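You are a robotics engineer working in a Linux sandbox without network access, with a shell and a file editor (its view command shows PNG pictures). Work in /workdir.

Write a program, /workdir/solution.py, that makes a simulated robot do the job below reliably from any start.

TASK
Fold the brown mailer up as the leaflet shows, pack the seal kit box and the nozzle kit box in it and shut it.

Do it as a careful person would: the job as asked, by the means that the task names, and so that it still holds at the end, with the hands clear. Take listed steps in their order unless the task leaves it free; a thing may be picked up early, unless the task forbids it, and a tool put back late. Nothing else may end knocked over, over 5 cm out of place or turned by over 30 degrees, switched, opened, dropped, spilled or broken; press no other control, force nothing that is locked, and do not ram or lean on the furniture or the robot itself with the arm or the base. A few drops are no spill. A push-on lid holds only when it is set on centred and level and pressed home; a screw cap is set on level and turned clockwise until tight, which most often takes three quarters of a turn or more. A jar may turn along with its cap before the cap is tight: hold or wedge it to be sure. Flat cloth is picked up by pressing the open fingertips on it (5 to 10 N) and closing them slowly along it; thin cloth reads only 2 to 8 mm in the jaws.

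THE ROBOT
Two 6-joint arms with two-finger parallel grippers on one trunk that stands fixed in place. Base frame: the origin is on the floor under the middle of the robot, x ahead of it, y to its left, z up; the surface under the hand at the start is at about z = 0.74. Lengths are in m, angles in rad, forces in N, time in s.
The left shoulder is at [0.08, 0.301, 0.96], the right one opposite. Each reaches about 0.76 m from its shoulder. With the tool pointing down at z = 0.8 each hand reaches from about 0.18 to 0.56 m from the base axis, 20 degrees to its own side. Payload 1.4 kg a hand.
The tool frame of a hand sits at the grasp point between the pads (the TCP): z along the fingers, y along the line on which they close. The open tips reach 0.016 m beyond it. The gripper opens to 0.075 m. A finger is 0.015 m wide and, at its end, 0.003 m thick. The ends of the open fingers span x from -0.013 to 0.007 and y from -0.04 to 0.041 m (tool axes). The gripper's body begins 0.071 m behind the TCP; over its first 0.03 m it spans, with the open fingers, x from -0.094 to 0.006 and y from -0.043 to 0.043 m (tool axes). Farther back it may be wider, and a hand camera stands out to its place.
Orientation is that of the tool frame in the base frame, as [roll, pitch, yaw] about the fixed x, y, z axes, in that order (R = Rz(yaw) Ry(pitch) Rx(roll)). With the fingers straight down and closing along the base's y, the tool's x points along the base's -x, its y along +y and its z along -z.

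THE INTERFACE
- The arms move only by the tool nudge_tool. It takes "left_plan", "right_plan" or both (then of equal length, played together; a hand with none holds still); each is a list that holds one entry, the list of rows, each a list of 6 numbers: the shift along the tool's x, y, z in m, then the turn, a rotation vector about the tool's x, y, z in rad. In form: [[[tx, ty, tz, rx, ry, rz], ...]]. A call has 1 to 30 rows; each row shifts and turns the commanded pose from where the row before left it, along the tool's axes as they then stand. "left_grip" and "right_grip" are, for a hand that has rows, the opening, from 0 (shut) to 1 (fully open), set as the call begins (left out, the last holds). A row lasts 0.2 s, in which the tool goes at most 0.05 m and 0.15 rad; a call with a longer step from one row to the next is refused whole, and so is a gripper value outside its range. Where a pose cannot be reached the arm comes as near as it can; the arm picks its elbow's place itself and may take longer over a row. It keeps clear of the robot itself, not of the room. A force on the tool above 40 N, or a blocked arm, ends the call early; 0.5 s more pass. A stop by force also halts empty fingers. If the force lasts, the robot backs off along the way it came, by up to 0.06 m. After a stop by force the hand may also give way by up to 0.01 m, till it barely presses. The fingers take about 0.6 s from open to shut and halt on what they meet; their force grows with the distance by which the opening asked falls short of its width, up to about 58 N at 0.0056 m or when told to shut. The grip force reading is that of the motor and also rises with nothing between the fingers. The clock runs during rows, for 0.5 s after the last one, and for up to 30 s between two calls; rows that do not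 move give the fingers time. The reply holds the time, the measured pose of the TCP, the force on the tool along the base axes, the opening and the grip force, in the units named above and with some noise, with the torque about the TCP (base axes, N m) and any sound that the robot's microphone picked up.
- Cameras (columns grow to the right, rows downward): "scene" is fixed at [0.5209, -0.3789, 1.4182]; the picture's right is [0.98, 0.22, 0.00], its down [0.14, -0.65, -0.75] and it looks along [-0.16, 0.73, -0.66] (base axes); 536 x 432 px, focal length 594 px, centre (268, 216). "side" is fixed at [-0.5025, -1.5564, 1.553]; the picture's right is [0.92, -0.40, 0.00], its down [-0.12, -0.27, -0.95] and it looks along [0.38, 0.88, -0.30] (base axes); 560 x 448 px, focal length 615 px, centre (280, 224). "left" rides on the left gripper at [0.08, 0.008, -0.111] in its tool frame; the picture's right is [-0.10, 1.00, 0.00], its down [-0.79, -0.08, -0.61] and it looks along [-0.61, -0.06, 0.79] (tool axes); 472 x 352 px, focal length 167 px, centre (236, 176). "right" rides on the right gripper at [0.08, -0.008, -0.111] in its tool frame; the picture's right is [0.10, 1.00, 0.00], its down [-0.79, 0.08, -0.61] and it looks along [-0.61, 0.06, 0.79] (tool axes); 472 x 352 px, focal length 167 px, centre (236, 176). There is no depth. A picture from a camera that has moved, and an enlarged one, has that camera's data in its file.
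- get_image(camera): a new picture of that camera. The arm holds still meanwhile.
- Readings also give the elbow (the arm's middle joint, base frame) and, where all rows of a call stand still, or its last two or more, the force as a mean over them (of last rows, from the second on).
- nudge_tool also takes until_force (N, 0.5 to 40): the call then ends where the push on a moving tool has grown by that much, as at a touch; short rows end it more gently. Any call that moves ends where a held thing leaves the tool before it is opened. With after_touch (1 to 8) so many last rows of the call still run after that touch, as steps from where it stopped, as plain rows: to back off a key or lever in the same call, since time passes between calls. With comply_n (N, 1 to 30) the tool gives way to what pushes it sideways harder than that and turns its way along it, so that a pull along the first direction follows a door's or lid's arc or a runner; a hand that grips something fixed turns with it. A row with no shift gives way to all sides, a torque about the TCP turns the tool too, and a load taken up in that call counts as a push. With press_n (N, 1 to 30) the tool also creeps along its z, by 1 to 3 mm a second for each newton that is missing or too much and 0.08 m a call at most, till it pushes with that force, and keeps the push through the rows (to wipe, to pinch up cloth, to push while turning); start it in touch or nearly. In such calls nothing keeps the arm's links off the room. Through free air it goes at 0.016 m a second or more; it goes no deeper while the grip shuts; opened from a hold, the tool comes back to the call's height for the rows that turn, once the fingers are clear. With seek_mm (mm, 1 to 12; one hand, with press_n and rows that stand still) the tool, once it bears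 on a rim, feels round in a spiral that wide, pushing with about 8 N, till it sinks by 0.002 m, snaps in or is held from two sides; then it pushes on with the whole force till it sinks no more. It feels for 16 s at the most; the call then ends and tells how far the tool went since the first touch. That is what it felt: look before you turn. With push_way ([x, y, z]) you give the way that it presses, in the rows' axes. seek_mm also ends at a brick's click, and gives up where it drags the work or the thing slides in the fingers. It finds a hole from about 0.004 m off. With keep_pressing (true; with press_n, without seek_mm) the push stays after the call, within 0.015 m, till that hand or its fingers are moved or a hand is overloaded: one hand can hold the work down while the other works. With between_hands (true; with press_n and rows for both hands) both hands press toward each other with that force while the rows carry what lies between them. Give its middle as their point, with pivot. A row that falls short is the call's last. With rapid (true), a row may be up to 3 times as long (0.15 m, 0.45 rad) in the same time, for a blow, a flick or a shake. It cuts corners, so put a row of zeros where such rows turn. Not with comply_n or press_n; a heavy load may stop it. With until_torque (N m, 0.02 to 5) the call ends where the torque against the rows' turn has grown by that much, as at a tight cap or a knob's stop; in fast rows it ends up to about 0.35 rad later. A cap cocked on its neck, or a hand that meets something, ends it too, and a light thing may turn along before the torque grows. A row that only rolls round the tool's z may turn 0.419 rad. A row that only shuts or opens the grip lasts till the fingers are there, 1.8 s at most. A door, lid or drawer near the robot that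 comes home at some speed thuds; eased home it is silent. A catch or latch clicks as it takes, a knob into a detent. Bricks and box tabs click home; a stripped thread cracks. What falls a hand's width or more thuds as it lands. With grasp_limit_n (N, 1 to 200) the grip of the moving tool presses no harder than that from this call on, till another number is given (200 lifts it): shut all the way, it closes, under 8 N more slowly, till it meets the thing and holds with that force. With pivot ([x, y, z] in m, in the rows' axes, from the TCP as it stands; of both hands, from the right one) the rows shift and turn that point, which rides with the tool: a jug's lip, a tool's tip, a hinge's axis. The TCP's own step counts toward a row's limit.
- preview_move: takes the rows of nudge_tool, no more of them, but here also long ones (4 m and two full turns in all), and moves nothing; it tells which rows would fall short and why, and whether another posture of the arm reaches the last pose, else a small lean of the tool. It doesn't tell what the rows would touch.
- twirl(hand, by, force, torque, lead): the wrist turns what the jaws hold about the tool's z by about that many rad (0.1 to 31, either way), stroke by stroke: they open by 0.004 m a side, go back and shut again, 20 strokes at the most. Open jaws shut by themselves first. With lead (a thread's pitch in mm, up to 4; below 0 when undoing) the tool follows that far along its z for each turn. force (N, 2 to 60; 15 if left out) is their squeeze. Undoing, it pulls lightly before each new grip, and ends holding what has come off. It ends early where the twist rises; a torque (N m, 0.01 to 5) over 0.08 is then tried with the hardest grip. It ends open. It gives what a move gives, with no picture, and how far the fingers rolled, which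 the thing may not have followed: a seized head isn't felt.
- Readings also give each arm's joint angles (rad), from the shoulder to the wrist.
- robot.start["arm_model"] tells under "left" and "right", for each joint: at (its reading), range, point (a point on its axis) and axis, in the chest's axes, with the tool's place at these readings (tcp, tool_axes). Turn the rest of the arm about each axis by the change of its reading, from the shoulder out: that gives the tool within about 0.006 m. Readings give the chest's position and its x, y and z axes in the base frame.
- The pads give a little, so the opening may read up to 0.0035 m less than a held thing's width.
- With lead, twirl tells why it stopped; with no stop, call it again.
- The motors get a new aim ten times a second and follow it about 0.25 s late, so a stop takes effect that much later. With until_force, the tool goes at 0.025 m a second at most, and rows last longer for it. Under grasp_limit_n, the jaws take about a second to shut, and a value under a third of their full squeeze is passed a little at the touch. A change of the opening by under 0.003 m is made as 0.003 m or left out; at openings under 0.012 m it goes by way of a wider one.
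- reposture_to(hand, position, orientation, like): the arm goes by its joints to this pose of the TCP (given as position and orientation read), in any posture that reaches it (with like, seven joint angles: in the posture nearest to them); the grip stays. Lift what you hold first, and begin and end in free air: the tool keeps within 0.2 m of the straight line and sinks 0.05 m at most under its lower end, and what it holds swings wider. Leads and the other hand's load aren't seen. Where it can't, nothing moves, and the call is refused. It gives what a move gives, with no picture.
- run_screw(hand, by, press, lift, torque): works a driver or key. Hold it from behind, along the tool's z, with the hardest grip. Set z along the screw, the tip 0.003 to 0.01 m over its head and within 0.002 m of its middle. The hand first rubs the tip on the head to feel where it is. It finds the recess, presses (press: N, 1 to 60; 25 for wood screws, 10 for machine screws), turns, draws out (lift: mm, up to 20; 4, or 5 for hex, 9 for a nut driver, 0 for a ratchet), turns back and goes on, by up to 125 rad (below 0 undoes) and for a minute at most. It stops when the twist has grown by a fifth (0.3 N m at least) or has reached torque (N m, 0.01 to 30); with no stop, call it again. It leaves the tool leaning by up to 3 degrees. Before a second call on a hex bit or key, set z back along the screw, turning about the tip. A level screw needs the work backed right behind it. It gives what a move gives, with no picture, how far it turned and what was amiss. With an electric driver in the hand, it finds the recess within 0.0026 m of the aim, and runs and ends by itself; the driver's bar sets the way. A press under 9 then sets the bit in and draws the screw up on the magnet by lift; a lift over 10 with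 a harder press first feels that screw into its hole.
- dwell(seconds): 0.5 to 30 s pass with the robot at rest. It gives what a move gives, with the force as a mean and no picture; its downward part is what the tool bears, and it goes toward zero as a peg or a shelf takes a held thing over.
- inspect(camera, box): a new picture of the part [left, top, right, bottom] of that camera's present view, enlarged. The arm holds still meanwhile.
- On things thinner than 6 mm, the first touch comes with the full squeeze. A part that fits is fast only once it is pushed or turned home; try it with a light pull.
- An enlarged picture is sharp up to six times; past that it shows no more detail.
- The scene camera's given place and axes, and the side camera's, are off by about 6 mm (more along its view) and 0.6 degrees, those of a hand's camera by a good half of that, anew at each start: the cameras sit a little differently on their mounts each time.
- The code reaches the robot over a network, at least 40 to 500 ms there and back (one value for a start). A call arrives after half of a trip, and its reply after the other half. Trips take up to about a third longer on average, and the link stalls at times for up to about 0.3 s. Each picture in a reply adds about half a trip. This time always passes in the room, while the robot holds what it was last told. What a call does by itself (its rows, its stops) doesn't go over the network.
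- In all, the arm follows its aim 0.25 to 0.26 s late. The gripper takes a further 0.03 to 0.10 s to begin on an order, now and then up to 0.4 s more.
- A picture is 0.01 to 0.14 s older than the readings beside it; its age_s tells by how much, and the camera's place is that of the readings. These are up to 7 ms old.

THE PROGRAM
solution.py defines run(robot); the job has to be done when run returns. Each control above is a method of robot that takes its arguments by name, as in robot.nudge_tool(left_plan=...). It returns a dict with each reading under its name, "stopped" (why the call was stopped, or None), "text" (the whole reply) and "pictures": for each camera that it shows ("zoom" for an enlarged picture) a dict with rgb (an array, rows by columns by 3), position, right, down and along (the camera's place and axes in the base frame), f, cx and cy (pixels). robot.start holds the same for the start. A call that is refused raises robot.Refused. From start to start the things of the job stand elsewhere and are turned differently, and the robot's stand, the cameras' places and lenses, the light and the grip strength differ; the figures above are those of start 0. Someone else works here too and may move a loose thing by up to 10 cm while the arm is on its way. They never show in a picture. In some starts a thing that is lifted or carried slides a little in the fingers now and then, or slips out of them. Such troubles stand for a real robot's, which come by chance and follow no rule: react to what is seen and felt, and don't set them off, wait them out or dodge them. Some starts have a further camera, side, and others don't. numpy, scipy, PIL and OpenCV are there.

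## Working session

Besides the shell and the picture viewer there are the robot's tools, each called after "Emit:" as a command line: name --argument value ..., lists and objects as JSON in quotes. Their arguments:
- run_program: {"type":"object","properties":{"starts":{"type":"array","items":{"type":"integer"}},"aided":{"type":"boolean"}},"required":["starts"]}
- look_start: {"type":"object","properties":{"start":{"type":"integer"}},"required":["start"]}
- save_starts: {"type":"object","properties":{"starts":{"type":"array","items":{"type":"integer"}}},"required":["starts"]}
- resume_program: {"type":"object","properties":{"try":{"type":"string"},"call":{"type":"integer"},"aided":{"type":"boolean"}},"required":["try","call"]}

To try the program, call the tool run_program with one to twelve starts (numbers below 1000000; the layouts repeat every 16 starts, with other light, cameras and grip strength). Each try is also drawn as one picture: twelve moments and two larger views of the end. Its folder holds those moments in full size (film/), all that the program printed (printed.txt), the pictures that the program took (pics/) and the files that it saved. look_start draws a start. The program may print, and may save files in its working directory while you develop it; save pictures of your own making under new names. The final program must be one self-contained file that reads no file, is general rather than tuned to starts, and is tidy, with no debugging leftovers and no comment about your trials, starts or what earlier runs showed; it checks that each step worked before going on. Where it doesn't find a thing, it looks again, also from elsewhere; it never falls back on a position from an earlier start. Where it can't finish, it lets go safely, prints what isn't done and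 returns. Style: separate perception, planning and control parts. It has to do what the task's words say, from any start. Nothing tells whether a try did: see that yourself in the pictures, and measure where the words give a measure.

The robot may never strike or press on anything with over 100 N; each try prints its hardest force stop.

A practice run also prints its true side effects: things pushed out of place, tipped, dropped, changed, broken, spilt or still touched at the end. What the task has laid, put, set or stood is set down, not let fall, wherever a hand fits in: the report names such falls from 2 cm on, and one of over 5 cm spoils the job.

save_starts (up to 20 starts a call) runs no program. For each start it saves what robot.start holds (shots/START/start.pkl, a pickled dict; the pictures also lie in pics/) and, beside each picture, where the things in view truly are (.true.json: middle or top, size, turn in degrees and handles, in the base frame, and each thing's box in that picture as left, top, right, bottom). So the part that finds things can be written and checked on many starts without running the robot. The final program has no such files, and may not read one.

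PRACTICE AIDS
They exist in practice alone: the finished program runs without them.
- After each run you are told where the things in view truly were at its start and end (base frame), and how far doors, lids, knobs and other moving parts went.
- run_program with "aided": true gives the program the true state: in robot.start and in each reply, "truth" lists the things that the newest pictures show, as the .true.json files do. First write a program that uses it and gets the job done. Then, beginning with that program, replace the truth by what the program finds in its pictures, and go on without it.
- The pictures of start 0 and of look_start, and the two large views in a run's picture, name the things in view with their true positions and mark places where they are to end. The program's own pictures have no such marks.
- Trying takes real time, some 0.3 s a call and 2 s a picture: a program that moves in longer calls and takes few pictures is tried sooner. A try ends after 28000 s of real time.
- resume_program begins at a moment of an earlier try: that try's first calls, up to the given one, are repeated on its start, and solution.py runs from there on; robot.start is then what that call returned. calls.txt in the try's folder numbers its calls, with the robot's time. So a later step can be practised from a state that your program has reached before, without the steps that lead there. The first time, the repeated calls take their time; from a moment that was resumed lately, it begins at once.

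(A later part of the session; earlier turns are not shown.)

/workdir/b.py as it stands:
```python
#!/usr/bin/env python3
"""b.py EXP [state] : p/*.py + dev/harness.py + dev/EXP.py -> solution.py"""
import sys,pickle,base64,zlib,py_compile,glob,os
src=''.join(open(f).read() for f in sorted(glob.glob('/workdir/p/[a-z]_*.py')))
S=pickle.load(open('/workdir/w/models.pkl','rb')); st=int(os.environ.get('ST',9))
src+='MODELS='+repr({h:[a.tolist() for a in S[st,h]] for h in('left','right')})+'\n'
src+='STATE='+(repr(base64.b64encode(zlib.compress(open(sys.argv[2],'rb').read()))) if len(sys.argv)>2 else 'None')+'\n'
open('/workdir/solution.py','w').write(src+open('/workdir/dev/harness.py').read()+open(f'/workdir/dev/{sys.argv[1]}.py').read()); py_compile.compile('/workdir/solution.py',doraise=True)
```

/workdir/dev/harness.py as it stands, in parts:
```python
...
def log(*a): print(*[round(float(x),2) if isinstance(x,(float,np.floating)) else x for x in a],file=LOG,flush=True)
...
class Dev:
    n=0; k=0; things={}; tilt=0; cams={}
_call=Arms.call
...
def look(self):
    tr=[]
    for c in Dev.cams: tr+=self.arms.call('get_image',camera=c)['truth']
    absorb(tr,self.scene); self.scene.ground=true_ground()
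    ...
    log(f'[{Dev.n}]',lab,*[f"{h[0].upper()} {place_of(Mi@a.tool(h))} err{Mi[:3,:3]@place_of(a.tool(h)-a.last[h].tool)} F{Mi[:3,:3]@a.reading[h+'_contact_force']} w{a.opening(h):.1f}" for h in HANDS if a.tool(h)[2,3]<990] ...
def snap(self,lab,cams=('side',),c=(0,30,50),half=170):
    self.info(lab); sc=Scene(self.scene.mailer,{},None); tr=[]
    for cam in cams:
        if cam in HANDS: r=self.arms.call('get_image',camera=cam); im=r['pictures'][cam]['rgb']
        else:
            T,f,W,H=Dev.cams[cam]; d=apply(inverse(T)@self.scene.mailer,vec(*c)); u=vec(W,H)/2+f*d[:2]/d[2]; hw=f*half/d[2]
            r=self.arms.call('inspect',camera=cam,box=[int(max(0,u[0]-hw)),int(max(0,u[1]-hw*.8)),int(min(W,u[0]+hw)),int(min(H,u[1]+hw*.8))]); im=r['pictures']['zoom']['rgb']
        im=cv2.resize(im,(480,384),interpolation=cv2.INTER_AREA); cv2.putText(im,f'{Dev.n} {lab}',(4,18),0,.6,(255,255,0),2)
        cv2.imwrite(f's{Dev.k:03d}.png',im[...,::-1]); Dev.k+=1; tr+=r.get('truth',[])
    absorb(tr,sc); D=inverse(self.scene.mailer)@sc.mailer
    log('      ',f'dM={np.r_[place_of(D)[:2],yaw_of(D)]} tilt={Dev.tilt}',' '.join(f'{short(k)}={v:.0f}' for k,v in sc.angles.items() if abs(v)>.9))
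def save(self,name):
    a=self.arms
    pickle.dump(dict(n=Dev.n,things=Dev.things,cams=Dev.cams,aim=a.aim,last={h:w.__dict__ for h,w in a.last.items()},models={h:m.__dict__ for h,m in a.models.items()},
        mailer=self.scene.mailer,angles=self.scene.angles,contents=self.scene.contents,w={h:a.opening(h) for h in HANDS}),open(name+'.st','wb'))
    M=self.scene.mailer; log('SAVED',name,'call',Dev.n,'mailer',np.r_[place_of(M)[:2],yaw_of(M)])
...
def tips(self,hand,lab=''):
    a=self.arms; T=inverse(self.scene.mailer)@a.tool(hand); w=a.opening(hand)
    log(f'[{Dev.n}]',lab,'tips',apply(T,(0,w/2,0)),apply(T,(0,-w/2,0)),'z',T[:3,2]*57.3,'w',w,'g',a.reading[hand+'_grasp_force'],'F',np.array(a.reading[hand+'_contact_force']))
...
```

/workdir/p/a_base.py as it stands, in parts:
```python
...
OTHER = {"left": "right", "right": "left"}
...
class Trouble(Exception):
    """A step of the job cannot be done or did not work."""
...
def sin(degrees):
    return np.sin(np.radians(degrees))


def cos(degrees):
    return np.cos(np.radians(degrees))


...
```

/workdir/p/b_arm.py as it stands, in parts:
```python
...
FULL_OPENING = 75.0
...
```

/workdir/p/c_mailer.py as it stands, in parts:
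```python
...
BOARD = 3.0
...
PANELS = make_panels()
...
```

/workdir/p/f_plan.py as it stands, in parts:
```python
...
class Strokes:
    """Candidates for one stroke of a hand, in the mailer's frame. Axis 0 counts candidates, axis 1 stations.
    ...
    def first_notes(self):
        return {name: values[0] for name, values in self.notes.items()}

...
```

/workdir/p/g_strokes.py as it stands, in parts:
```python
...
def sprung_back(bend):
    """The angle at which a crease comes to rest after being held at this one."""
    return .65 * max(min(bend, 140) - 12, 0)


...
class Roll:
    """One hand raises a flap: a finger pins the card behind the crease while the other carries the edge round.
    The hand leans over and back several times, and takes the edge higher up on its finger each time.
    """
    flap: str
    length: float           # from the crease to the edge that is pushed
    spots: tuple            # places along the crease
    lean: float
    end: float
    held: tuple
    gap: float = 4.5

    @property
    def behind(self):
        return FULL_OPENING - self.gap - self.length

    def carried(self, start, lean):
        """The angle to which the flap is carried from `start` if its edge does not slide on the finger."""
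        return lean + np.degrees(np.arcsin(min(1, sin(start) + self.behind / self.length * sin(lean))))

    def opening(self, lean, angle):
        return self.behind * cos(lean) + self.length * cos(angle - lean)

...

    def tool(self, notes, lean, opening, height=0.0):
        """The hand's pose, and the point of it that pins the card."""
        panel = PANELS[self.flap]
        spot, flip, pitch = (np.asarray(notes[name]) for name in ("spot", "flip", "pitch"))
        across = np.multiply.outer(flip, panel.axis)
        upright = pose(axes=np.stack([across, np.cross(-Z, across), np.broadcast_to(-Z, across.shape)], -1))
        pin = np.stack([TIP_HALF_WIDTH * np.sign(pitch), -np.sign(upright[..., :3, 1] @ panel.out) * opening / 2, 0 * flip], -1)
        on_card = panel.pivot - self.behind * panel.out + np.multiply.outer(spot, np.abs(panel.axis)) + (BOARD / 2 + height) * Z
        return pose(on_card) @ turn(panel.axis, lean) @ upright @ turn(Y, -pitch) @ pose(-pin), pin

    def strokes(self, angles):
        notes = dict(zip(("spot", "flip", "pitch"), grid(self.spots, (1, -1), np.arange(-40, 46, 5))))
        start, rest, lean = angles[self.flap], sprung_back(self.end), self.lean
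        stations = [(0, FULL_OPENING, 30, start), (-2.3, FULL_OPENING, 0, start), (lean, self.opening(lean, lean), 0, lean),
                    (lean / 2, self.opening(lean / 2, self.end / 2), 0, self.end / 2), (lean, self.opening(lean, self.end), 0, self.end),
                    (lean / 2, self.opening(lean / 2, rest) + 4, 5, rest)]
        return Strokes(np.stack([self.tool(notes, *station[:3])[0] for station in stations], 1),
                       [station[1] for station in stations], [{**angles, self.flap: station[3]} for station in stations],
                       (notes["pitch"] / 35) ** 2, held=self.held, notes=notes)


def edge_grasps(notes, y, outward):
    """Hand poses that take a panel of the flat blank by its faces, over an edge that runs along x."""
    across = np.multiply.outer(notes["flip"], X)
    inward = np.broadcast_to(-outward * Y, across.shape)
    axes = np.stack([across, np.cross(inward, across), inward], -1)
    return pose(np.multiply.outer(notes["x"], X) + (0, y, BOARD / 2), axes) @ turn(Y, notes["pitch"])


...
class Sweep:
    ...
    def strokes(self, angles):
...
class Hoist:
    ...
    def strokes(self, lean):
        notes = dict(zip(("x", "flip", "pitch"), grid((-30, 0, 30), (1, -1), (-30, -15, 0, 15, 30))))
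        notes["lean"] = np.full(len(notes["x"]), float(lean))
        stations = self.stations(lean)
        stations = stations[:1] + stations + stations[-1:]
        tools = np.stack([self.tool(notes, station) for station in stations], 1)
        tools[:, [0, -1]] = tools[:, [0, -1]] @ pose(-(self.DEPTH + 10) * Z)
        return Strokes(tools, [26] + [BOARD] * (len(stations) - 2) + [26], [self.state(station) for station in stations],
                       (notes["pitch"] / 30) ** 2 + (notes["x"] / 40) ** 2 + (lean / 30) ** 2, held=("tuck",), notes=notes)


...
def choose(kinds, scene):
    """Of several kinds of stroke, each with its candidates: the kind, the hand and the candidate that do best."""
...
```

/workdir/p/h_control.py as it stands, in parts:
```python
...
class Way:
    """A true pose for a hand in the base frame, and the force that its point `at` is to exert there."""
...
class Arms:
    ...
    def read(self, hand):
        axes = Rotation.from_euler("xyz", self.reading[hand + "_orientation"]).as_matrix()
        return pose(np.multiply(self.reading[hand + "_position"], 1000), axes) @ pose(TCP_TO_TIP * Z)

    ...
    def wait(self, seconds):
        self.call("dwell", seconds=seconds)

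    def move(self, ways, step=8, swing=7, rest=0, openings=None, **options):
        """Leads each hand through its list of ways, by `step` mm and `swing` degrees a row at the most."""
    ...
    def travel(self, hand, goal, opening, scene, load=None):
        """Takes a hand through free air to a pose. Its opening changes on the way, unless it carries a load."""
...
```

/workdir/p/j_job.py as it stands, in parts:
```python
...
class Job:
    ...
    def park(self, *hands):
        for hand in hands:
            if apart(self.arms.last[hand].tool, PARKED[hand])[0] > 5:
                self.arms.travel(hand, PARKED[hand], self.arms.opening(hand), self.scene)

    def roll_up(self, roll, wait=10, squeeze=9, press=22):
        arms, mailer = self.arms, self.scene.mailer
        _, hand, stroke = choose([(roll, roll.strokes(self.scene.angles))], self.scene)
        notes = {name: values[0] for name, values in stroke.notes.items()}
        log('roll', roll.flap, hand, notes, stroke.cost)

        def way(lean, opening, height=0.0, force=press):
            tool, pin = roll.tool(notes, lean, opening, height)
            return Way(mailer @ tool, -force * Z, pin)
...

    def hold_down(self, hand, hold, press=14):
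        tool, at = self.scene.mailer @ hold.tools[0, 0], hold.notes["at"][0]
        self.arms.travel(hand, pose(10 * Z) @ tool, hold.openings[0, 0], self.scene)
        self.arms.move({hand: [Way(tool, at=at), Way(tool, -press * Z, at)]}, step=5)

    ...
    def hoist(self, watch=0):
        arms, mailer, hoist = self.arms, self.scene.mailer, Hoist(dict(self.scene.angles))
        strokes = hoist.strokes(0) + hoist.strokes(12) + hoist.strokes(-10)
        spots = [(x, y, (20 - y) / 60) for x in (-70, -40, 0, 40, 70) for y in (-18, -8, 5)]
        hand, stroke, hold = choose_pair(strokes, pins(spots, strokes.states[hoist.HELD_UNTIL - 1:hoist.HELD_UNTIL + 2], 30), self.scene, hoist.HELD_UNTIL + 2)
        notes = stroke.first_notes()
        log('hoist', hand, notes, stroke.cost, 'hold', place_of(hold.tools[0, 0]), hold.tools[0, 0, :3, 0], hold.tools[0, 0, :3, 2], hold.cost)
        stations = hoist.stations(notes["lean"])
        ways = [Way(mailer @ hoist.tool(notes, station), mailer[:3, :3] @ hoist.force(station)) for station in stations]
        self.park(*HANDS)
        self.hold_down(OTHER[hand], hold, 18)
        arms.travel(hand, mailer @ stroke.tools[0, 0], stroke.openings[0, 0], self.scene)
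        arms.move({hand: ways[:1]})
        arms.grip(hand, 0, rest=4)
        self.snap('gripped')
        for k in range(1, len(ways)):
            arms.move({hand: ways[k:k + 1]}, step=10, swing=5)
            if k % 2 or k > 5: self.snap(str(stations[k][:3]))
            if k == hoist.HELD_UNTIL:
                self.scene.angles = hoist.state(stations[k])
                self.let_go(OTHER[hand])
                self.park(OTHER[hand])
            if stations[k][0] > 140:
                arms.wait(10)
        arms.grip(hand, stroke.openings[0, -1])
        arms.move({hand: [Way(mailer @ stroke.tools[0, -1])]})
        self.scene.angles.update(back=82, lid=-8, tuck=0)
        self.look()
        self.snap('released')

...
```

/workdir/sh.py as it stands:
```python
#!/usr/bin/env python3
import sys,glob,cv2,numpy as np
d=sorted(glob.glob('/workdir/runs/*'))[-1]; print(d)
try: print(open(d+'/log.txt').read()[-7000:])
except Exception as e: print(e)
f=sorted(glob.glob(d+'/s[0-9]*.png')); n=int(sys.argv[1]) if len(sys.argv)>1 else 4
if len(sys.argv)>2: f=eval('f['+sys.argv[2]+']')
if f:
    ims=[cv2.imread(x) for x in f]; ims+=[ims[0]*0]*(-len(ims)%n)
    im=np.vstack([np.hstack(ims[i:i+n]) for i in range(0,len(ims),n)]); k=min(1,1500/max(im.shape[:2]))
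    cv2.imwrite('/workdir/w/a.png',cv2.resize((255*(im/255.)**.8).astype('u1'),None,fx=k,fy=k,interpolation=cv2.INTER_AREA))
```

Emit:
resume_program --try "runs/029_start9" --call 40 --aided true

```text
start 9: the program ran to its end; ended at 104 s after 24 calls; force stops 0; side effects: spares mailer lid is still touched; picture: runs/030_start9/film.png
truly, at the start (base frame, m): brown mailer middle [0.389, -0.088, 0.741], turned -99.0 degrees; seal kit box middle [0.572, 0.161, 0.75], turned -174.0 degrees; brown mailer inside top [0.393, -0.089, 0.743], turned -99.0 degrees; nozzle kit box middle [0.255, -0.316, 0.75], turned -52.0 degrees; brown mailer right wall top middle [0.365, -0.241, 0.741], turned to -0.0 degrees (shut 90.0, open 0.0); brown mailer right inner wall middle [0.36, -0.275, 0.741], turned to -0.0 degrees (shut 90.0, open 0.0); brown mailer right front ear middle [0.292, -0.182, 0.741], turned to -0.0 degrees (shut 90.0, open 0.0); brown mailer right outer wall middle [0.371, -0.207, 0.741], turned to -0.0 degrees (shut 90.0, open 0.0); brown mailer right back ear middle [0.453, -0.207, 0.741], turned to 0.0 degrees (shut 90.0, open 0.0); brown mailer front wall middle [0.308, -0.075, 0.741], turned to 0.0 degrees (shut 90.0, open 0.0); inlet valve middle [0.182, -0.37, 0.753], turned -135.0 degrees; inlet valve middle [0.224, -0.412, 0.753], turned -110.0 degrees; brown mailer back wall middle [0.471, -0.101, 0.741], turned to -0.0 degrees (shut 90.0, open 0.0); inlet valve middle [0.267, -0.455, 0.753], turned -85.0 degrees; brown mailer right lid wing middle [0.536, -0.213, 0.741], turned to 0.0 degrees (shut 90.0, open 0.0); brown mailer left front ear middle [0.325, 0.031, 0.741], turned to -0.0 degrees (shut 90.0, open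 0.0)
truly, at the end (base frame, m): brown mailer middle [0.388, -0.039, 0.742], turned -138.0 degrees; seal kit box middle [0.572, 0.161, 0.75], turned -174.0 degrees; brown mailer inside top [0.391, -0.042, 0.743], turned -138.0 degrees; nozzle kit box middle [0.255, -0.316, 0.75], turned -52.0 degrees; brown mailer tuck flap middle [0.548, -0.219, 0.749], turned to 15.2 degrees (shut 90.0, open 0.0); brown mailer lid middle [0.497, -0.162, 0.741], turned to -0.1 degrees (shut 90.0, open 0.0); brown mailer right lid wing middle [0.423, -0.228, 0.742], turned to 0.5 degrees (shut 90.0, open 0.0); brown mailer back wall middle [0.443, -0.101, 0.742], turned to -0.1 degrees (shut 90.0, open 0.0); brown mailer left lid wing middle [0.572, -0.095, 0.742], turned to 0.2 degrees (shut 90.0, open 0.0); brown mailer right back ear middle [0.362, -0.172, 0.742], turned to 0.2 degrees (shut 90.0, open 0.0); brown mailer left back ear middle [0.522, -0.028, 0.742], turned to 0.3 degrees (shut 90.0, open 0.0); leaflet middle [0.696, -0.336, 0.873], turned -137.0 degrees; brown mailer right outer wall middle [0.298, -0.119, 0.742], turned to 0.1 degrees (shut 90.0, open 0.0); brown mailer right wall top middle [0.272, -0.142, 0.742], turned to -0.0 degrees (shut 90.0, open 0.0); brown mailer right inner wall middle [0.247, -0.165, 0.742], turned to -0.0 degrees (shut 90.0, open 0.0); brown mailer left outer wall middle [0.477, 0.041, 0.742], turned to 0.0 degrees (shut 90.0, open 0.0)
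truly, parts that move: brown mailer right wall top turns from 90 (shut) to 0 (open) degrees: -0 at the start, -0.1 to -0 on the way, -0 at the end; brown mailer right inner wall turns from 90 (shut) to 0 (open) degrees: -0 at the start, -0 to -0 on the way, -0 at the end; brown mailer right front ear turns from 90 (shut) to 0 (open) degrees: -0 at the start, -1 to -0 on the way, -1 at the end; brown mailer right outer wall turns from 90 (shut) to 0 (open) degrees: -0 at the start, -0 to 0.9 on the way, 0.1 at the end; brown mailer right back ear turns from 90 (shut) to 0 (open) degrees: 0 at the start, 0 to 0.2 on the way, 0.2 at the end; brown mailer front wall turns from 90 (shut) to 0 (open) degrees: 0 at the start, 0 to 80.6 on the way, 79.6 at the end; brown mailer back wall turns from 90 (shut) to 0 (open) degrees: -0 at the start, -0.1 to 0.2 on the way, -0.1 at the end; brown mailer right lid wing turns from 90 (shut) to 0 (open) degrees: 0 at the start, 0 to 0.5 on the way, 0.5 at the end
```

```bash
cd /workdir; ./sh.py 4
```

```text
/workdir/runs/030_start9
[43] above tips [ 35.3 202.7  18.5] [ 35.6 277.6  14.4] z [ -0.   -3.2 -57.2] w 75.0 g 0.0 F [-3.5 -0.4  1.5]
       lo=0.6
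[45] touch tips [ 36.6 202.1   5.1] [ 37.  277.    0.8] z [  0.   -3.3 -57.2] w 75.0 g 0.1 F [-2.4 -0.6 -0.5]
       lo=0.6
[47] press tips [ 38.7 204.5   0.7] [ 39.2 278.9  -1.3] z [  1.4  -1.5 -57.3] w 74.5 g 0.1 F [-3.7  1.5 22.1]
       lo=0.6
       lo=0.6
[50] pinch tips [ 38.5 206.6   1. ] [ 38.8 273.6  -1.1] z [  1.4  -1.8 -57.3] w 67.0 g 10.9 F [ 0.   1.  21.7]
       
       
[53] lean 3 tips [ 38.2 204.6   1.1] [ 38.4 271.3   4.4] z [  0.3   2.8 -57.2] w 66.8 g 9.0 F [-2.2 -1.1 20.7]
       tuck=5.6
[55] lean 9 tips [ 38.5 203.5   1.5] [ 38.7 269.2  11.7] z [  0.3   8.8 -56.6] w 66.5 g 7.3 F [ 0.9 -0.4 22.2]
       tuck=13.1
[57] lean 15 tips [ 39.  204.8   1.5] [ 39.1 266.5  17.7] z [  0.6  14.6 -55.4] w 63.8 g 9.5 F [-2.6 -0.8 21.8]
       tuck=20.1
[59] lean 22 tips [ 39.2 204.7   1.7] [ 39.4 263.4  24.8] z [  0.5  21.  -53.3] w 63.0 g 5.5 F [-0.3 -0.2 20.7]
       tuck=27.9
[61] lean 30 tips [ 39.3 206.8   2. ] [ 39.4 258.9  31.3] z [  0.4  28.1 -49.9] w 59.8 g 6.6 F [ 1.  -1.  21.5]
       tuck=35.8
[63] lean 40 tips [ 38.7 208.    2. ] [ 38.9 249.6  36.5] z [  0.5  36.6 -44.1] w 54.1 g 0.1 F [ 0.3 -0.6 20.2]
       tuck=15.2
took 25.43
```

View /workdir/w/a.png

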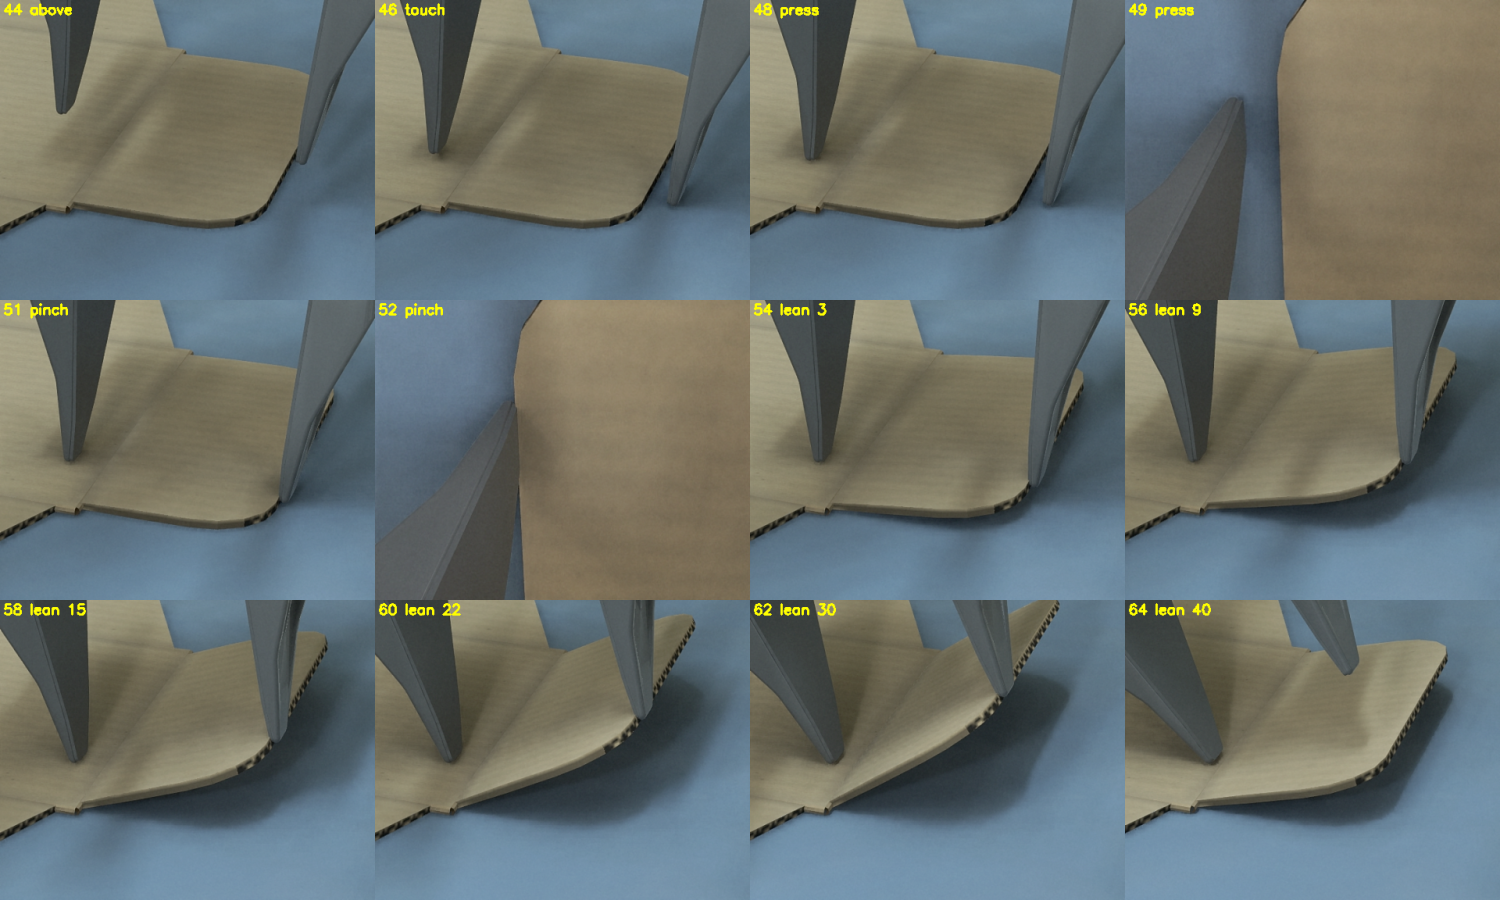

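```bash
cd /workdir; python3 - <<'E'
s=open('p/j_job.py').read()
a=s.index('    def roll_up'); b=s.index('    def hold_down')
s=s[:a]+'''    def roll_up(self, roll, wait=10, squeeze=10, press=22):
        arms, mailer = self.arms, self.scene.mailer
        _, hand, stroke = choose([(roll, roll.strokes(self.scene.angles))], self.scene)
        notes = stroke.first_notes()
        log('roll', roll.flap, hand, notes, stroke.cost)

        def way(lean, opening, height=0.0, force=press):
            tool, pin = roll.tool(notes, lean, opening, height)
            return Way(mailer @ tool, -force * Z, pin)

        rest = self.scene.angles[roll.flap]
        self.park(OTHER[hand])
        arms.travel(hand, way(-3.5, FULL_OPENING, 12).tool, FULL_OPENING, self.scene)
        arms.move({hand: [way(-3.5, FULL_OPENING, force=0), way(-3.5, FULL_OPENING)]}, step=5)
        for _ in range(7):
            flat = rest < 8
            leans = (-3.5, 0, 3, 6, 10, 18, 26, min(34, roll.lean)) if flat else np.linspace(0, roll.lean, 7)
            ways = [way(lean, roll.opening(lean, min(roll.carried(rest, lean), roll.end)) - 2 - lean / 8) for lean in leans]
            arms.move({hand: ways[:1]}, rest=5, openings={hand: 48 if flat else 0}, grasp_limit_n=squeeze)
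            w0 = arms.opening(hand)
            arms.move({hand: ways[1:]}, swing=2.5 if flat else 4.5, rest=1)
            self.tips(hand, f'rest {rest:.0f} w0 {w0:.1f}')
            if arms.opening(hand) < 22:
                arms.move({hand: [way(roll.lean, arms.opening(hand))]}, step=15)
                arms.wait(wait)
                self.snap('held')
                rest = sprung_back(roll.end)
                break
            if not flat or arms.opening(hand) > 50:
                rest = max(rest, .85 * sprung_back(roll.carried(rest, leans[-1])))
            if rest > sprung_back(roll.end) - 8:
                break
            arms.move({hand: [way(leans[-1] * .8, FULL_OPENING), way(0 if rest >= 8 else -4.5, FULL_OPENING)]}, step=20,
                      openings={hand: FULL_OPENING}, grasp_limit_n=200)
        arms.move({hand: [way(leans[-1] * .9, FULL_OPENING, 0, press / 2)]}, step=15, rest=1, openings={hand: FULL_OPENING},
                  grasp_limit_n=200)
        arms.move({hand: [way(leans[-1] * .6, FULL_OPENING, 0, 4), way(leans[-1] * .4, FULL_OPENING, 8, 0)]})
        self.scene.angles[roll.flap] = rest
        self.look()
        self.snap('released')

'''+s[b:]
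open('p/j_job.py','w').write(s)
s=open('dev/harness.py').read()
s=s.replace("def snap(self,lab,cams=('side',),c=(0,30,50),half=170):","def snap(self,lab,cams=('side',),c=None,half=None):\n    c,half=c or Dev.c,half or Dev.half").replace("n=0; k=0;","c=(0,70,80); half=210; n=0; k=0;")
open('dev/harness.py','w').write(s)
E
cat > dev/e2.py <<'E'
def main(j):
    j.roll_up(Roll('tuck',57,(-35,0,35),48,135,('lid','tuck')),wait=6); j.save('tuck')
    if j.scene.angles['tuck']>50 or 'DRY' in globals(): j.hoist(); j.save('back')
E
./b.py e2 runs/029_start9/carried.st && ./dry.py
```

```text
roll tuck right {'spot': 35.0, 'flip': 1.0, 'pitch': 5.0} [0.]
SAVED tuck call 70 mailer [ 387.5  -40.  -138. ]
   options left 0 [] 0
   options right 15 [0.8] 38
hoist right {'x': 0.0, 'flip': 1.0, 'pitch': -15.0, 'lean': 0.0} [0.8] hold [-64.2 -18.    4.6] [ 1.  -0.   0.3] [ 0.3 -0.  -1. ] [1.1]
SAVED back call 112 mailer [ 387.5  -40.  -138. ]
took 4.29
```

Emit:
resume_program --try "runs/029_start9" --call 40 --aided true

```text
start 9: the program ran to its end; ended at 213 s after 69 calls; force stops 0; side effects: none; picture: runs/031_start9/film.png
truly, at the start (base frame, m): brown mailer middle [0.389, -0.088, 0.741], turned -99.0 degrees; seal kit box middle [0.572, 0.161, 0.75], turned -174.0 degrees; brown mailer inside top [0.393, -0.089, 0.743], turned -99.0 degrees; nozzle kit box middle [0.255, -0.316, 0.75], turned -52.0 degrees; brown mailer right wall top middle [0.365, -0.241, 0.741], turned to -0.0 degrees (shut 90.0, open 0.0); brown mailer right inner wall middle [0.36, -0.275, 0.741], turned to -0.0 degrees (shut 90.0, open 0.0); brown mailer right front ear middle [0.292, -0.182, 0.741], turned to -0.0 degrees (shut 90.0, open 0.0); brown mailer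 right outer wall middle [0.371, -0.207, 0.741], turned to -0.0 degrees (shut 90.0, open 0.0); brown mailer right back ear middle [0.453, -0.207, 0.741], turned to 0.0 degrees (shut 90.0, open 0.0); brown mailer front wall middle [0.308, -0.075, 0.741], turned to 0.0 degrees (shut 90.0, open 0.0); inlet valve middle [0.182, -0.37, 0.753], turned -135.0 degrees; inlet valve middle [0.224, -0.412, 0.753], turned -110.0 degrees; brown mailer back wall middle [0.471, -0.101, 0.741], turned to -0.0 degrees (shut 90.0, open 0.0); inlet valve middle [0.267, -0.455, 0.753], turned -85.0 degrees; brown mailer right lid wing middle [0.536, -0.213, 0.741], turned to 0.0 degrees (shut 90.0, open 0.0); brown mailer left front ear middle [0.325, 0.031, 0.741], turned to -0.0 degrees (shut 90.0, open 0.0)
truly, at the end (base frame, m): brown mailer middle [0.388, -0.034, 0.741], turned -139.0 degrees; seal kit box middle [0.573, 0.162, 0.75], turned -174.0 degrees; brown mailer inside top [0.391, -0.037, 0.743], turned -139.0 degrees; nozzle kit box middle [0.255, -0.316, 0.75], turned -52.0 degrees; brown mailer back wall middle [0.442, -0.098, 0.742], turned to 0.1 degrees (shut 90.0, open 0.0); brown mailer lid middle [0.495, -0.159, 0.742], turned to -0.2 degrees (shut 90.0, open 0.0); brown mailer tuck flap middle [0.537, -0.209, 0.765], turned to 55.6 degrees (shut 90.0, open 0.0); brown mailer right back ear middle [0.359, -0.166, 0.742], turned to 0.3 degrees (shut 90.0, open 0.0); brown mailer right lid wing middle [0.419, -0.224, 0.742], turned to 0.4 degrees (shut 90.0, open 0.0); brown mailer front wall middle [0.351, 0.009, 0.772], turned to 79.4 degrees (shut 90.0, open 0.0); brown mailer left back ear middle [0.523, -0.026, 0.742], turned to 0.2 degrees (shut 90.0, open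 0.0); brown mailer left lid wing middle [0.571, -0.094, 0.742], turned to 0.2 degrees (shut 90.0, open 0.0); brown mailer right front ear middle [0.269, -0.061, 0.771], turned to -1.0 degrees (shut 90.0, open 0.0); brown mailer right outer wall middle [0.297, -0.112, 0.742], turned to 0.0 degrees (shut 90.0, open 0.0); brown mailer left front ear middle [0.433, 0.079, 0.771], turned to -1.0 degrees (shut 90.0, open 0.0); brown mailer left outer wall middle [0.479, 0.044, 0.742], turned to 0.1 degrees (shut 90.0, open 0.0)
truly, parts that move: brown mailer right wall top turns from 90 (shut) to 0 (open) degrees: -0 at the start, -0.1 to -0 on the way, -0 at the end; brown mailer right inner wall turns from 90 (shut) to 0 (open) degrees: -0 at the start, -0 to -0 on the way, -0 at the end; brown mailer right front ear turns from 90 (shut) to 0 (open) degrees: -0 at the start, -1 to -0 on the way, -1 at the end; brown mailer right outer wall turns from 90 (shut) to 0 (open) degrees: -0 at the start, -0 to 0.5 on the way, 0 at the end; brown mailer right back ear turns from 90 (shut) to 0 (open) degrees: 0 at the start, 0 to 0.3 on the way, 0.3 at the end; brown mailer front wall turns from 90 (shut) to 0 (open) degrees: 0 at the start, 0 to 79.6 on the way, 79.4 at the end; brown mailer back wall turns from 90 (shut) to 0 (open) degrees: -0 at the start, -0.1 to 0.1 on the way, 0.1 at the end; brown mailer right lid wing turns from 90 (shut) to 0 (open) degrees: 0 at the start, 0 to 0.4 on the way, 0.4 at the end
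```

```bash
cd /workdir; ./sh.py 5
```

```text
/workdir/runs/031_start9
roll tuck right {'spot': 35.0, 'flip': 1.0, 'pitch': 5.0} [0.]
[46] rest 0 w0 64.6 tips [ 31.3 212.    2.6] [ 31.7 256.   32.9] z [ -4.7  32.4 -47. ] w 53.4 g 8.9 F [ 1.5 -1.3 20.6]
[49] rest 16 w0 54.1 tips [ 30.  211.9   3.1] [ 30.6 246.9  42.5] z [ -4.9  42.7 -37.9] w 52.6 g 7.6 F [ 2.5 -4.1 17.2]
[52] rest 35 w0 52.0 tips [ 27.6 211.4   2.8] [ 28.9 244.9  41.6] z [ -5.   43.2 -37.3] w 51.3 g 7.6 F [ 3.3 -3.5 18.3]
[55] rest 47 w0 50.4 tips [ 25.2 210.3   2.8] [ 27.1 240.8  38.8] z [ -5.   43.7 -36.7] w 47.1 g 7.8 F [ 4.1 -3.3 19.4]
[58] rest 56 w0 40.4 tips [ 25.1 209.    1.3] [ 25.2 220.9  13.6] z [ -5.8  40.8 -39.8] w 17.1 g 11.6 F [ 3.2 -5.8 20.4]
[60] held R [ 25.4 213.9   6.9] err[-3.6  8.1 -2.9] F[-0.5  3.6 18.8] w14.5
       dM=[-3.2  1.2 -0.9] tilt=0 tuck=120
[65] released R [ 25.6 241.8  25.4] err[-1.5  1.2  1.5] F[ 3.3 -1.  -0.1] w75.0
       dM=[ 0.  0. -0.] tilt=0 tuck=70
SAVED tuck call 66 mailer [ 388.1  -33.9 -139.6]
   options left 0 [] 0
   options right 10 [0.7] 37
hoist right {'x': 0.0, 'flip': 1.0, 'pitch': -15.0, 'lean': 0.0} [0.7] hold [-64.2 -18.    4.6] [ 1.  -0.   0.3] [ 0.3 -0.  -1. ] [1.1]
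[79] gripped L [-67.9 -20.2   0.4] err[-3.7 -2.2 -4.1] F[ 1.3 -2.2 16.3] w29.7 R [ -5.8 224.9  44.9] err[-5.8 10.9 16.4] F[2.3 0.  2.2] w0.0
       dM=[0.  0.2 0.1] tilt=0 tuck=56 lfe=-1 front=80 rfe=-1
[81] (15, 6, 69.0) L [-67.9 -20.2   0.4] err[-3.7 -2.2 -4.1] F[-0.2 -1.5 16.4] w29.7 R [ -3.7 218.9  81.5] err[-3.7 13.7  1.1] F[-5.8  4.5 -1.3] w0.0
       dM=[0.  0.2 0.1] tilt=0 lfe=-1 tuck=56 front=80 rfe=-1
[84] (55, 10, 25.0) L [-67.7 -20.2   0.1] err[-3.5 -2.2 -4.4] F[ 0.4 -1.2 17.4] w29.7 R [ -9.  142.4 184.2] err[-9.  12.7 14. ] F[ 0.3  0.2 -0.8] w0.0
       dM=[0.  0.1 0.1] tilt=0 lfe=-1 front=80 rfe=-1 tuck=56
[87] (85, 6, -1.0) L [-67.7 -20.2   0.1] err[-3.5 -2.2 -4.4] F[-0.2 -0.7 17. ] w29.7 R [ -8.4  51.3 202.9] err[-8.4 -4.  12.1] F[-3.8  1.7  0.9] w0.0
       dM=[-0.   0.1  0.1] tilt=0 lfe=-1 front=79 rfe=-1
[89] (96, -8, -23) L [-67.7 -20.2   0.1] err[-3.5 -2.2 -4.4] F[ 1.6 -2.1 16.6] w29.7 R [  1.4  45.7 192.1] err[  1.4 -14.1   4.1] F[-2.1 -0.2  0.6] w0.0
       dM=[-0.   0.1  0.1] tilt=0 lfe=-1 front=79 rfe=-1
[91] (105, -23, -23) L [-67.7 -20.2   0.1] err[-3.5 -2.2 -4.4] F[ 0.1 -0.9 15.7] w29.7 R [  4.1  69.8 158.5] err[  4.1   6.9 -25.5] F[ 0.3 -0.5  0.9] w0.0
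       dM=[-0.   0.1  0.1] tilt=0 lfe=-1 front=79 rfe=-1
[96] (125, -23, -23) R [  9.6  16.9 147.5] err[  9.6  17.1 -29.4] F[ 1.   1.  -0.3] w0.0
       dM=[0.3 0.2 0.2] tilt=0 front=79 rfe=-1 lfe=-1
[98] (146, -23, -23) R [ 14.8 -28.9 126.3] err[ 14.8  30.8 -20.4] F[ 2.   1.  -0.3] w0.0
       dM=[0.3 0.2 0.2] tilt=0 front=79 rfe=-1 lfe=-1
[101] (115, -23, -23) R [  5.6  24.5 167.1] err[  5.6  -6.5 -16.1] F[ 3.8 -1.8 -2.4] w0.0
       dM=[0.3 0.2 0.2] tilt=0 front=79 rfe=-1 lfe=-1
[103] (88, -12, -5) R [ -0.1  73.1 190.9] err[ -0.1 -13.4   4.3] F[ 3.2 -1.8 -1.6] w0.0
       dM=[0.2 0.1 0.1] tilt=0 front=79 tuck=56 rfe=-1 lfe=-1
[108] released R [  8.1  97.1 224.5] err[-2.2 -1.9  1.4] F[-0.9  1.1  0.2] w26.0
       dM=[ 0. -0.  0.] tilt=0 tuck=56 front=79 rfe=-1 lfe=-1
SAVED back call 109 mailer [ 388.1  -34.2 -139.5]
took 97.02
```

View /workdir/w/a.png

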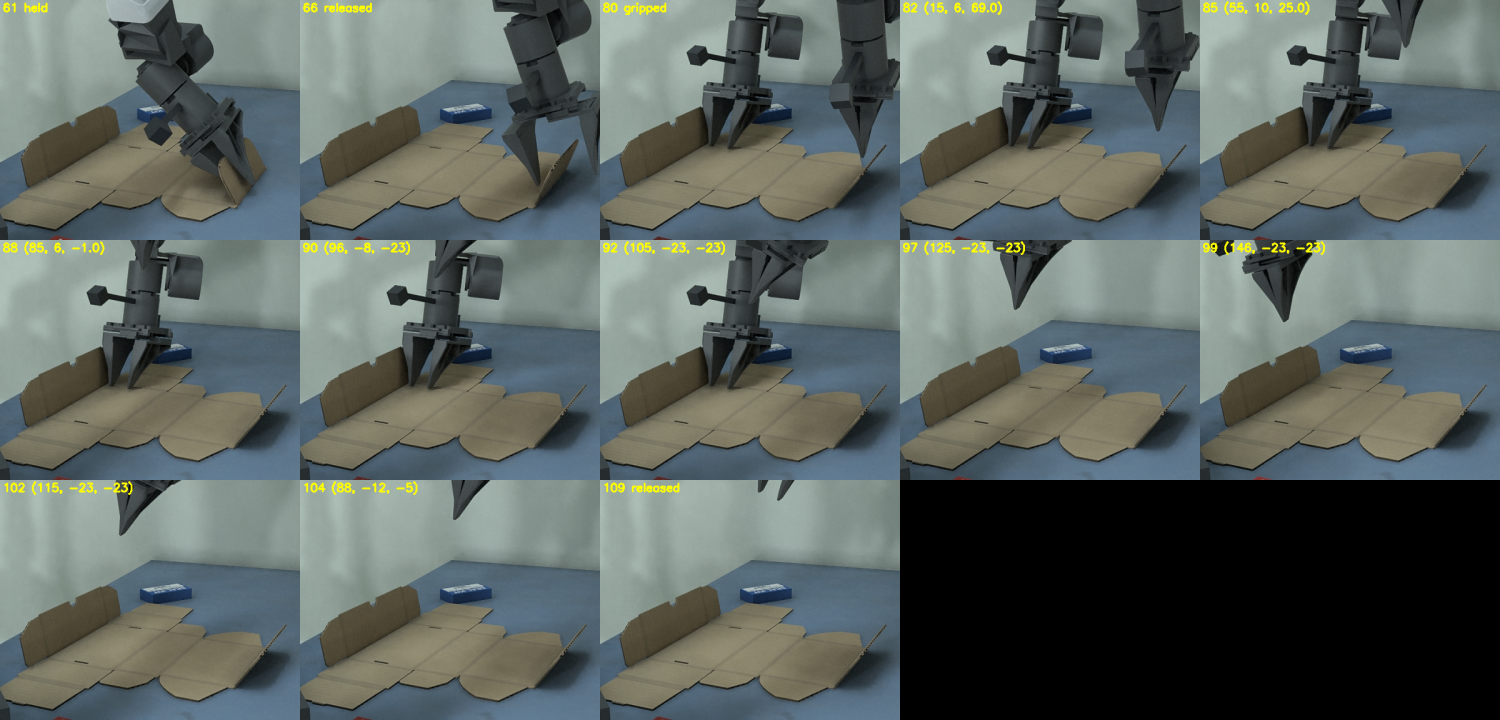

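```bash
cd /workdir; python3 - <<'E'
s=open('p/g_strokes.py').read()
a=s.index('    gap: float = 4.5\n'); b=s.index('    def tool(self, notes, lean')
s=s[:a]+'''    rest: float = 0.0       # the flap's angle before the lean

    @property
    def behind(self):
        """How far behind the crease the card is pinned."""
        return min(FULL_OPENING - 4.5 - self.length * cos(max(self.rest - 12, 0)), 20)

    def carried(self, lean):
        """The angle to which the flap is carried if its edge does not slide on the finger."""
        return min(self.end, lean + np.degrees(np.arcsin(min(1, sin(self.rest) + self.behind / self.length * sin(lean)))))

    def opening(self, lean, angle):
        return max(self.behind * cos(lean) + self.length * cos(angle - lean), BOARD)

'''+s[b:]
a=s.index('        start, rest, lean = angles[self.flap]'); b=s.index('def edge_grasps')
s=s[:a]+'''        first, last = replace(self, rest=angles[self.flap]), replace(self, rest=sprung_back(self.end) / 2)
        lean, rest = self.lean, sprung_back(self.end)
        stations = [(first, 0, FULL_OPENING, 30, first.rest), (first, -3, FULL_OPENING, 0, first.rest),
                    (first, lean, self.opening(lean, lean), 0, lean), (last, 0, FULL_OPENING, 0, last.rest),
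                    (last, lean, last.opening(lean, self.end), 0, self.end), (last, lean / 2, FULL_OPENING, 5, rest)]
        return Strokes(np.stack([station[0].tool(notes, *station[1:4])[0] for station in stations], 1),
                       [station[2] for station in stations], [{**angles, self.flap: station[4]} for station in stations],
                       (notes["pitch"] / 35) ** 2, held=self.held, notes=notes)


'''+s[b:]
s=s.replace("Strokes(tools, [26] + [BOARD] * (len(stations) - 2) + [26],","Strokes(tools, [56, 56] + [BOARD] * (len(stations) - 3) + [30],")
open('p/g_strokes.py','w').write(s)
s=open('p/j_job.py').read()
a=s.index('        def way(lean, opening, height=0.0, force=press):'); b=s.index('    def hold_down')
s=s[:a]+'''        def way(lean, opening, height=0.0, force=press, pull=0.0):
            tool, pin = roll.tool(notes, lean, opening, height)
            return Way(mailer @ tool, -force * Z - pull * mailer[:3, :3] @ PANELS[roll.flap].out, pin)

        roll = replace(roll, rest=self.scene.angles[roll.flap])
        self.park(OTHER[hand])
        arms.travel(hand, way(-3.5, FULL_OPENING, 12).tool, FULL_OPENING, self.scene)
        for _ in range(7):
            flat = roll.rest < 8
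            leans = (-3.5, 0, 3, 6, 10, 18, 26, min(34, roll.lean)) if flat else np.linspace(0, roll.lean, 7)
            arms.move({hand: [way(leans[0], FULL_OPENING, force=0), way(leans[0], FULL_OPENING)]}, step=5)
            ways = [way(lean, roll.opening(lean, roll.carried(lean)) - 3, pull=5) for lean in leans]
            arms.move({hand: ways[:1]}, rest=5, openings={hand: 48 if flat else 0}, grasp_limit_n=squeeze)
            w0 = arms.opening(hand)
            arms.move({hand: ways[1:]}, swing=2.5 if flat else 4.5, rest=1)
            self.tips(hand, f'rest {roll.rest:.0f} w0 {w0:.1f}')
            bend = roll.carried(leans[-1]) if arms.opening(hand) > 50 or not flat else 0
            if bend - leans[-1] > 40 and roll.end > 120:
                arms.move({hand: [way(roll.lean, BOARD)]}, step=10, rest=2, grasp_limit_n=2 * squeeze)
                if arms.opening(hand) < 20:
                    bend = roll.end
            if bend >= roll.end:
                arms.wait(wait)
                self.snap('held')
            arms.move({hand: [way(leans[-1] * .9, FULL_OPENING, 0, press / 2)]}, step=15, rest=1, openings={hand: FULL_OPENING},
                      grasp_limit_n=200)
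            arms.move({hand: [way(leans[-1] * .6, FULL_OPENING, 0, 4), way(leans[-1] * .3, FULL_OPENING, 6, 0)]})
            roll = replace(roll, rest=max(roll.rest, sprung_back(bend) * (1 if bend >= roll.end else .85)))
            if bend >= roll.end:
                break
        self.scene.angles[roll.flap] = roll.rest
        self.look()
        self.snap('released')

'''+s[b:]
s=s.replace("squeeze=10, press=22","squeeze=9, press=22")
s=s.replace("""        self.snap('gripped')
        for k in""","""        self.snap('gripped')
        if arms.opening(hand) < .8 and 'DRY' not in globals():
            raise Trouble("the tuck flap is not in the hand")
        for k in""")
open('p/j_job.py','w').write(s)
E
sed -i "s/(-35,0,35),48,135/(-35,0,35),50,140/" dev/e2.py; ./b.py e2 runs/029_start9/carried.st && ./dry.py
```

```text
roll tuck right {'spot': 35.0, 'flip': 1.0, 'pitch': 5.0} [0.]
SAVED tuck call 81 mailer [ 387.5  -40.  -138. ]
   options left 0 [] 0
   options right 15 [0.8] 38
hoist right {'x': 0.0, 'flip': 1.0, 'pitch': -15.0, 'lean': 0.0} [0.8] hold [-64.2 -18.    4.6] [ 1.  -0.   0.3] [ 0.3 -0.  -1. ] [1.1]
SAVED back call 123 mailer [ 387.5  -40.  -138. ]
took 5.23
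```

Emit:
resume_program --try "runs/029_start9" --call 40 --aided true

```text
start 9: the program ran to its end; ended at 205 s after 66 calls; force stops 0; side effects: spares mailer flap is still touched; picture: runs/032_start9/film.png
truly, at the start (base frame, m): brown mailer middle [0.389, -0.088, 0.741], turned -99.0 degrees; seal kit box middle [0.572, 0.161, 0.75], turned -174.0 degrees; brown mailer inside top [0.393, -0.089, 0.743], turned -99.0 degrees; nozzle kit box middle [0.255, -0.316, 0.75], turned -52.0 degrees; brown mailer right wall top middle [0.365, -0.241, 0.741], turned to -0.0 degrees (shut 90.0, open 0.0); brown mailer right inner wall middle [0.36, -0.275, 0.741], turned to -0.0 degrees (shut 90.0, open 0.0); brown mailer right front ear middle [0.292, -0.182, 0.741], turned to -0.0 degrees (shut 90.0, open 0.0); brown mailer right outer wall middle [0.371, -0.207, 0.741], turned to -0.0 degrees (shut 90.0, open 0.0); brown mailer right back ear middle [0.453, -0.207, 0.741], turned to 0.0 degrees (shut 90.0, open 0.0); brown mailer front wall middle [0.308, -0.075, 0.741], turned to 0.0 degrees (shut 90.0, open 0.0); inlet valve middle [0.182, -0.37, 0.753], turned -135.0 degrees; inlet valve middle [0.224, -0.412, 0.753], turned -110.0 degrees; brown mailer back wall middle [0.471, -0.101, 0.741], turned to -0.0 degrees (shut 90.0, open 0.0); inlet valve middle [0.267, -0.455, 0.753], turned -85.0 degrees; brown mailer right lid wing middle [0.536, -0.213, 0.741], turned to 0.0 degrees (shut 90.0, open 0.0); brown mailer left front ear middle [0.325, 0.031, 0.741], turned to -0.0 degrees (shut 90.0, open 0.0)
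truly, at the end (base frame, m): brown mailer middle [0.404, -0.051, 0.741], turned -138.0 degrees; seal kit box middle [0.573, 0.162, 0.75], turned -174.0 degrees; brown mailer inside top [0.406, -0.054, 0.743], turned -138.0 degrees; nozzle kit box middle [0.255, -0.316, 0.75], turned -52.0 degrees; brown mailer tuck flap middle [0.454, -0.107, 0.931], turned to -5.3 degrees (shut 90.0, open 0.0); brown mailer lid middle [0.447, -0.099, 0.854], turned to 1.6 degrees (shut 90.0, open 0.0); brown mailer right lid wing middle [0.373, -0.166, 0.854], turned to 0.3 degrees (shut 90.0, open 0.0); brown mailer left lid wing middle [0.521, -0.032, 0.854], turned to 0.3 degrees (shut 90.0, open 0.0); brown mailer back wall middle [0.441, -0.092, 0.773], turned to 82.7 degrees (shut 90.0, open 0.0); brown mailer right back ear middle [0.362, -0.165, 0.771], turned to -0.9 degrees (shut 90.0, open 0.0); brown mailer left back ear middle [0.521, -0.02, 0.771], turned to -1.4 degrees (shut 90.0, open 0.0); brown mailer front wall middle [0.365, -0.009, 0.772], turned to 78.9 degrees (shut 90.0, open 0.0); brown mailer right front ear middle [0.285, -0.081, 0.771], turned to -0.9 degrees (shut 90.0, open 0.0); brown mailer right outer wall middle [0.315, -0.132, 0.742], turned to 0.1 degrees (shut 90.0, open 0.0); brown mailer left front ear middle [0.444, 0.064, 0.771], turned to -0.9 degrees (shut 90.0, open 0.0); brown mailer left outer wall middle [0.492, 0.029, 0.742], turned to 0.6 degrees (shut 90.0, open 0.0)
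truly, parts that move: brown mailer right wall top turns from 90 (shut) to 0 (open) degrees: -0 at the start, -0.1 to -0 on the way, -0.1 at the end; brown mailer right inner wall turns from 90 (shut) to 0 (open) degrees: -0 at the start, -0.1 to -0 on the way, -0 at the end; brown mailer right front ear turns from 90 (shut) to 0 (open) degrees: -0 at the start, -1 to -0 on the way, -0.9 at the end; brown mailer right outer wall turns from 90 (shut) to 0 (open) degrees: -0 at the start, -0.2 to 0.5 on the way, 0.1 at the end; brown mailer right back ear turns from 90 (shut) to 0 (open) degrees: 0 at the start, -0.9 to 0.3 on the way, -0.9 at the end; brown mailer front wall turns from 90 (shut) to 0 (open) degrees: 0 at the start, 0 to 79.6 on the way, 78.9 at the end; brown mailer back wall turns from 90 (shut) to 0 (open) degrees: -0 at the start, -0 to 134.7 on the way, 82.7 at the end; brown mailer right lid wing turns from 90 (shut) to 0 (open) degrees: 0 at the start, 0 to 0.3 on the way, 0.3 at the end
```

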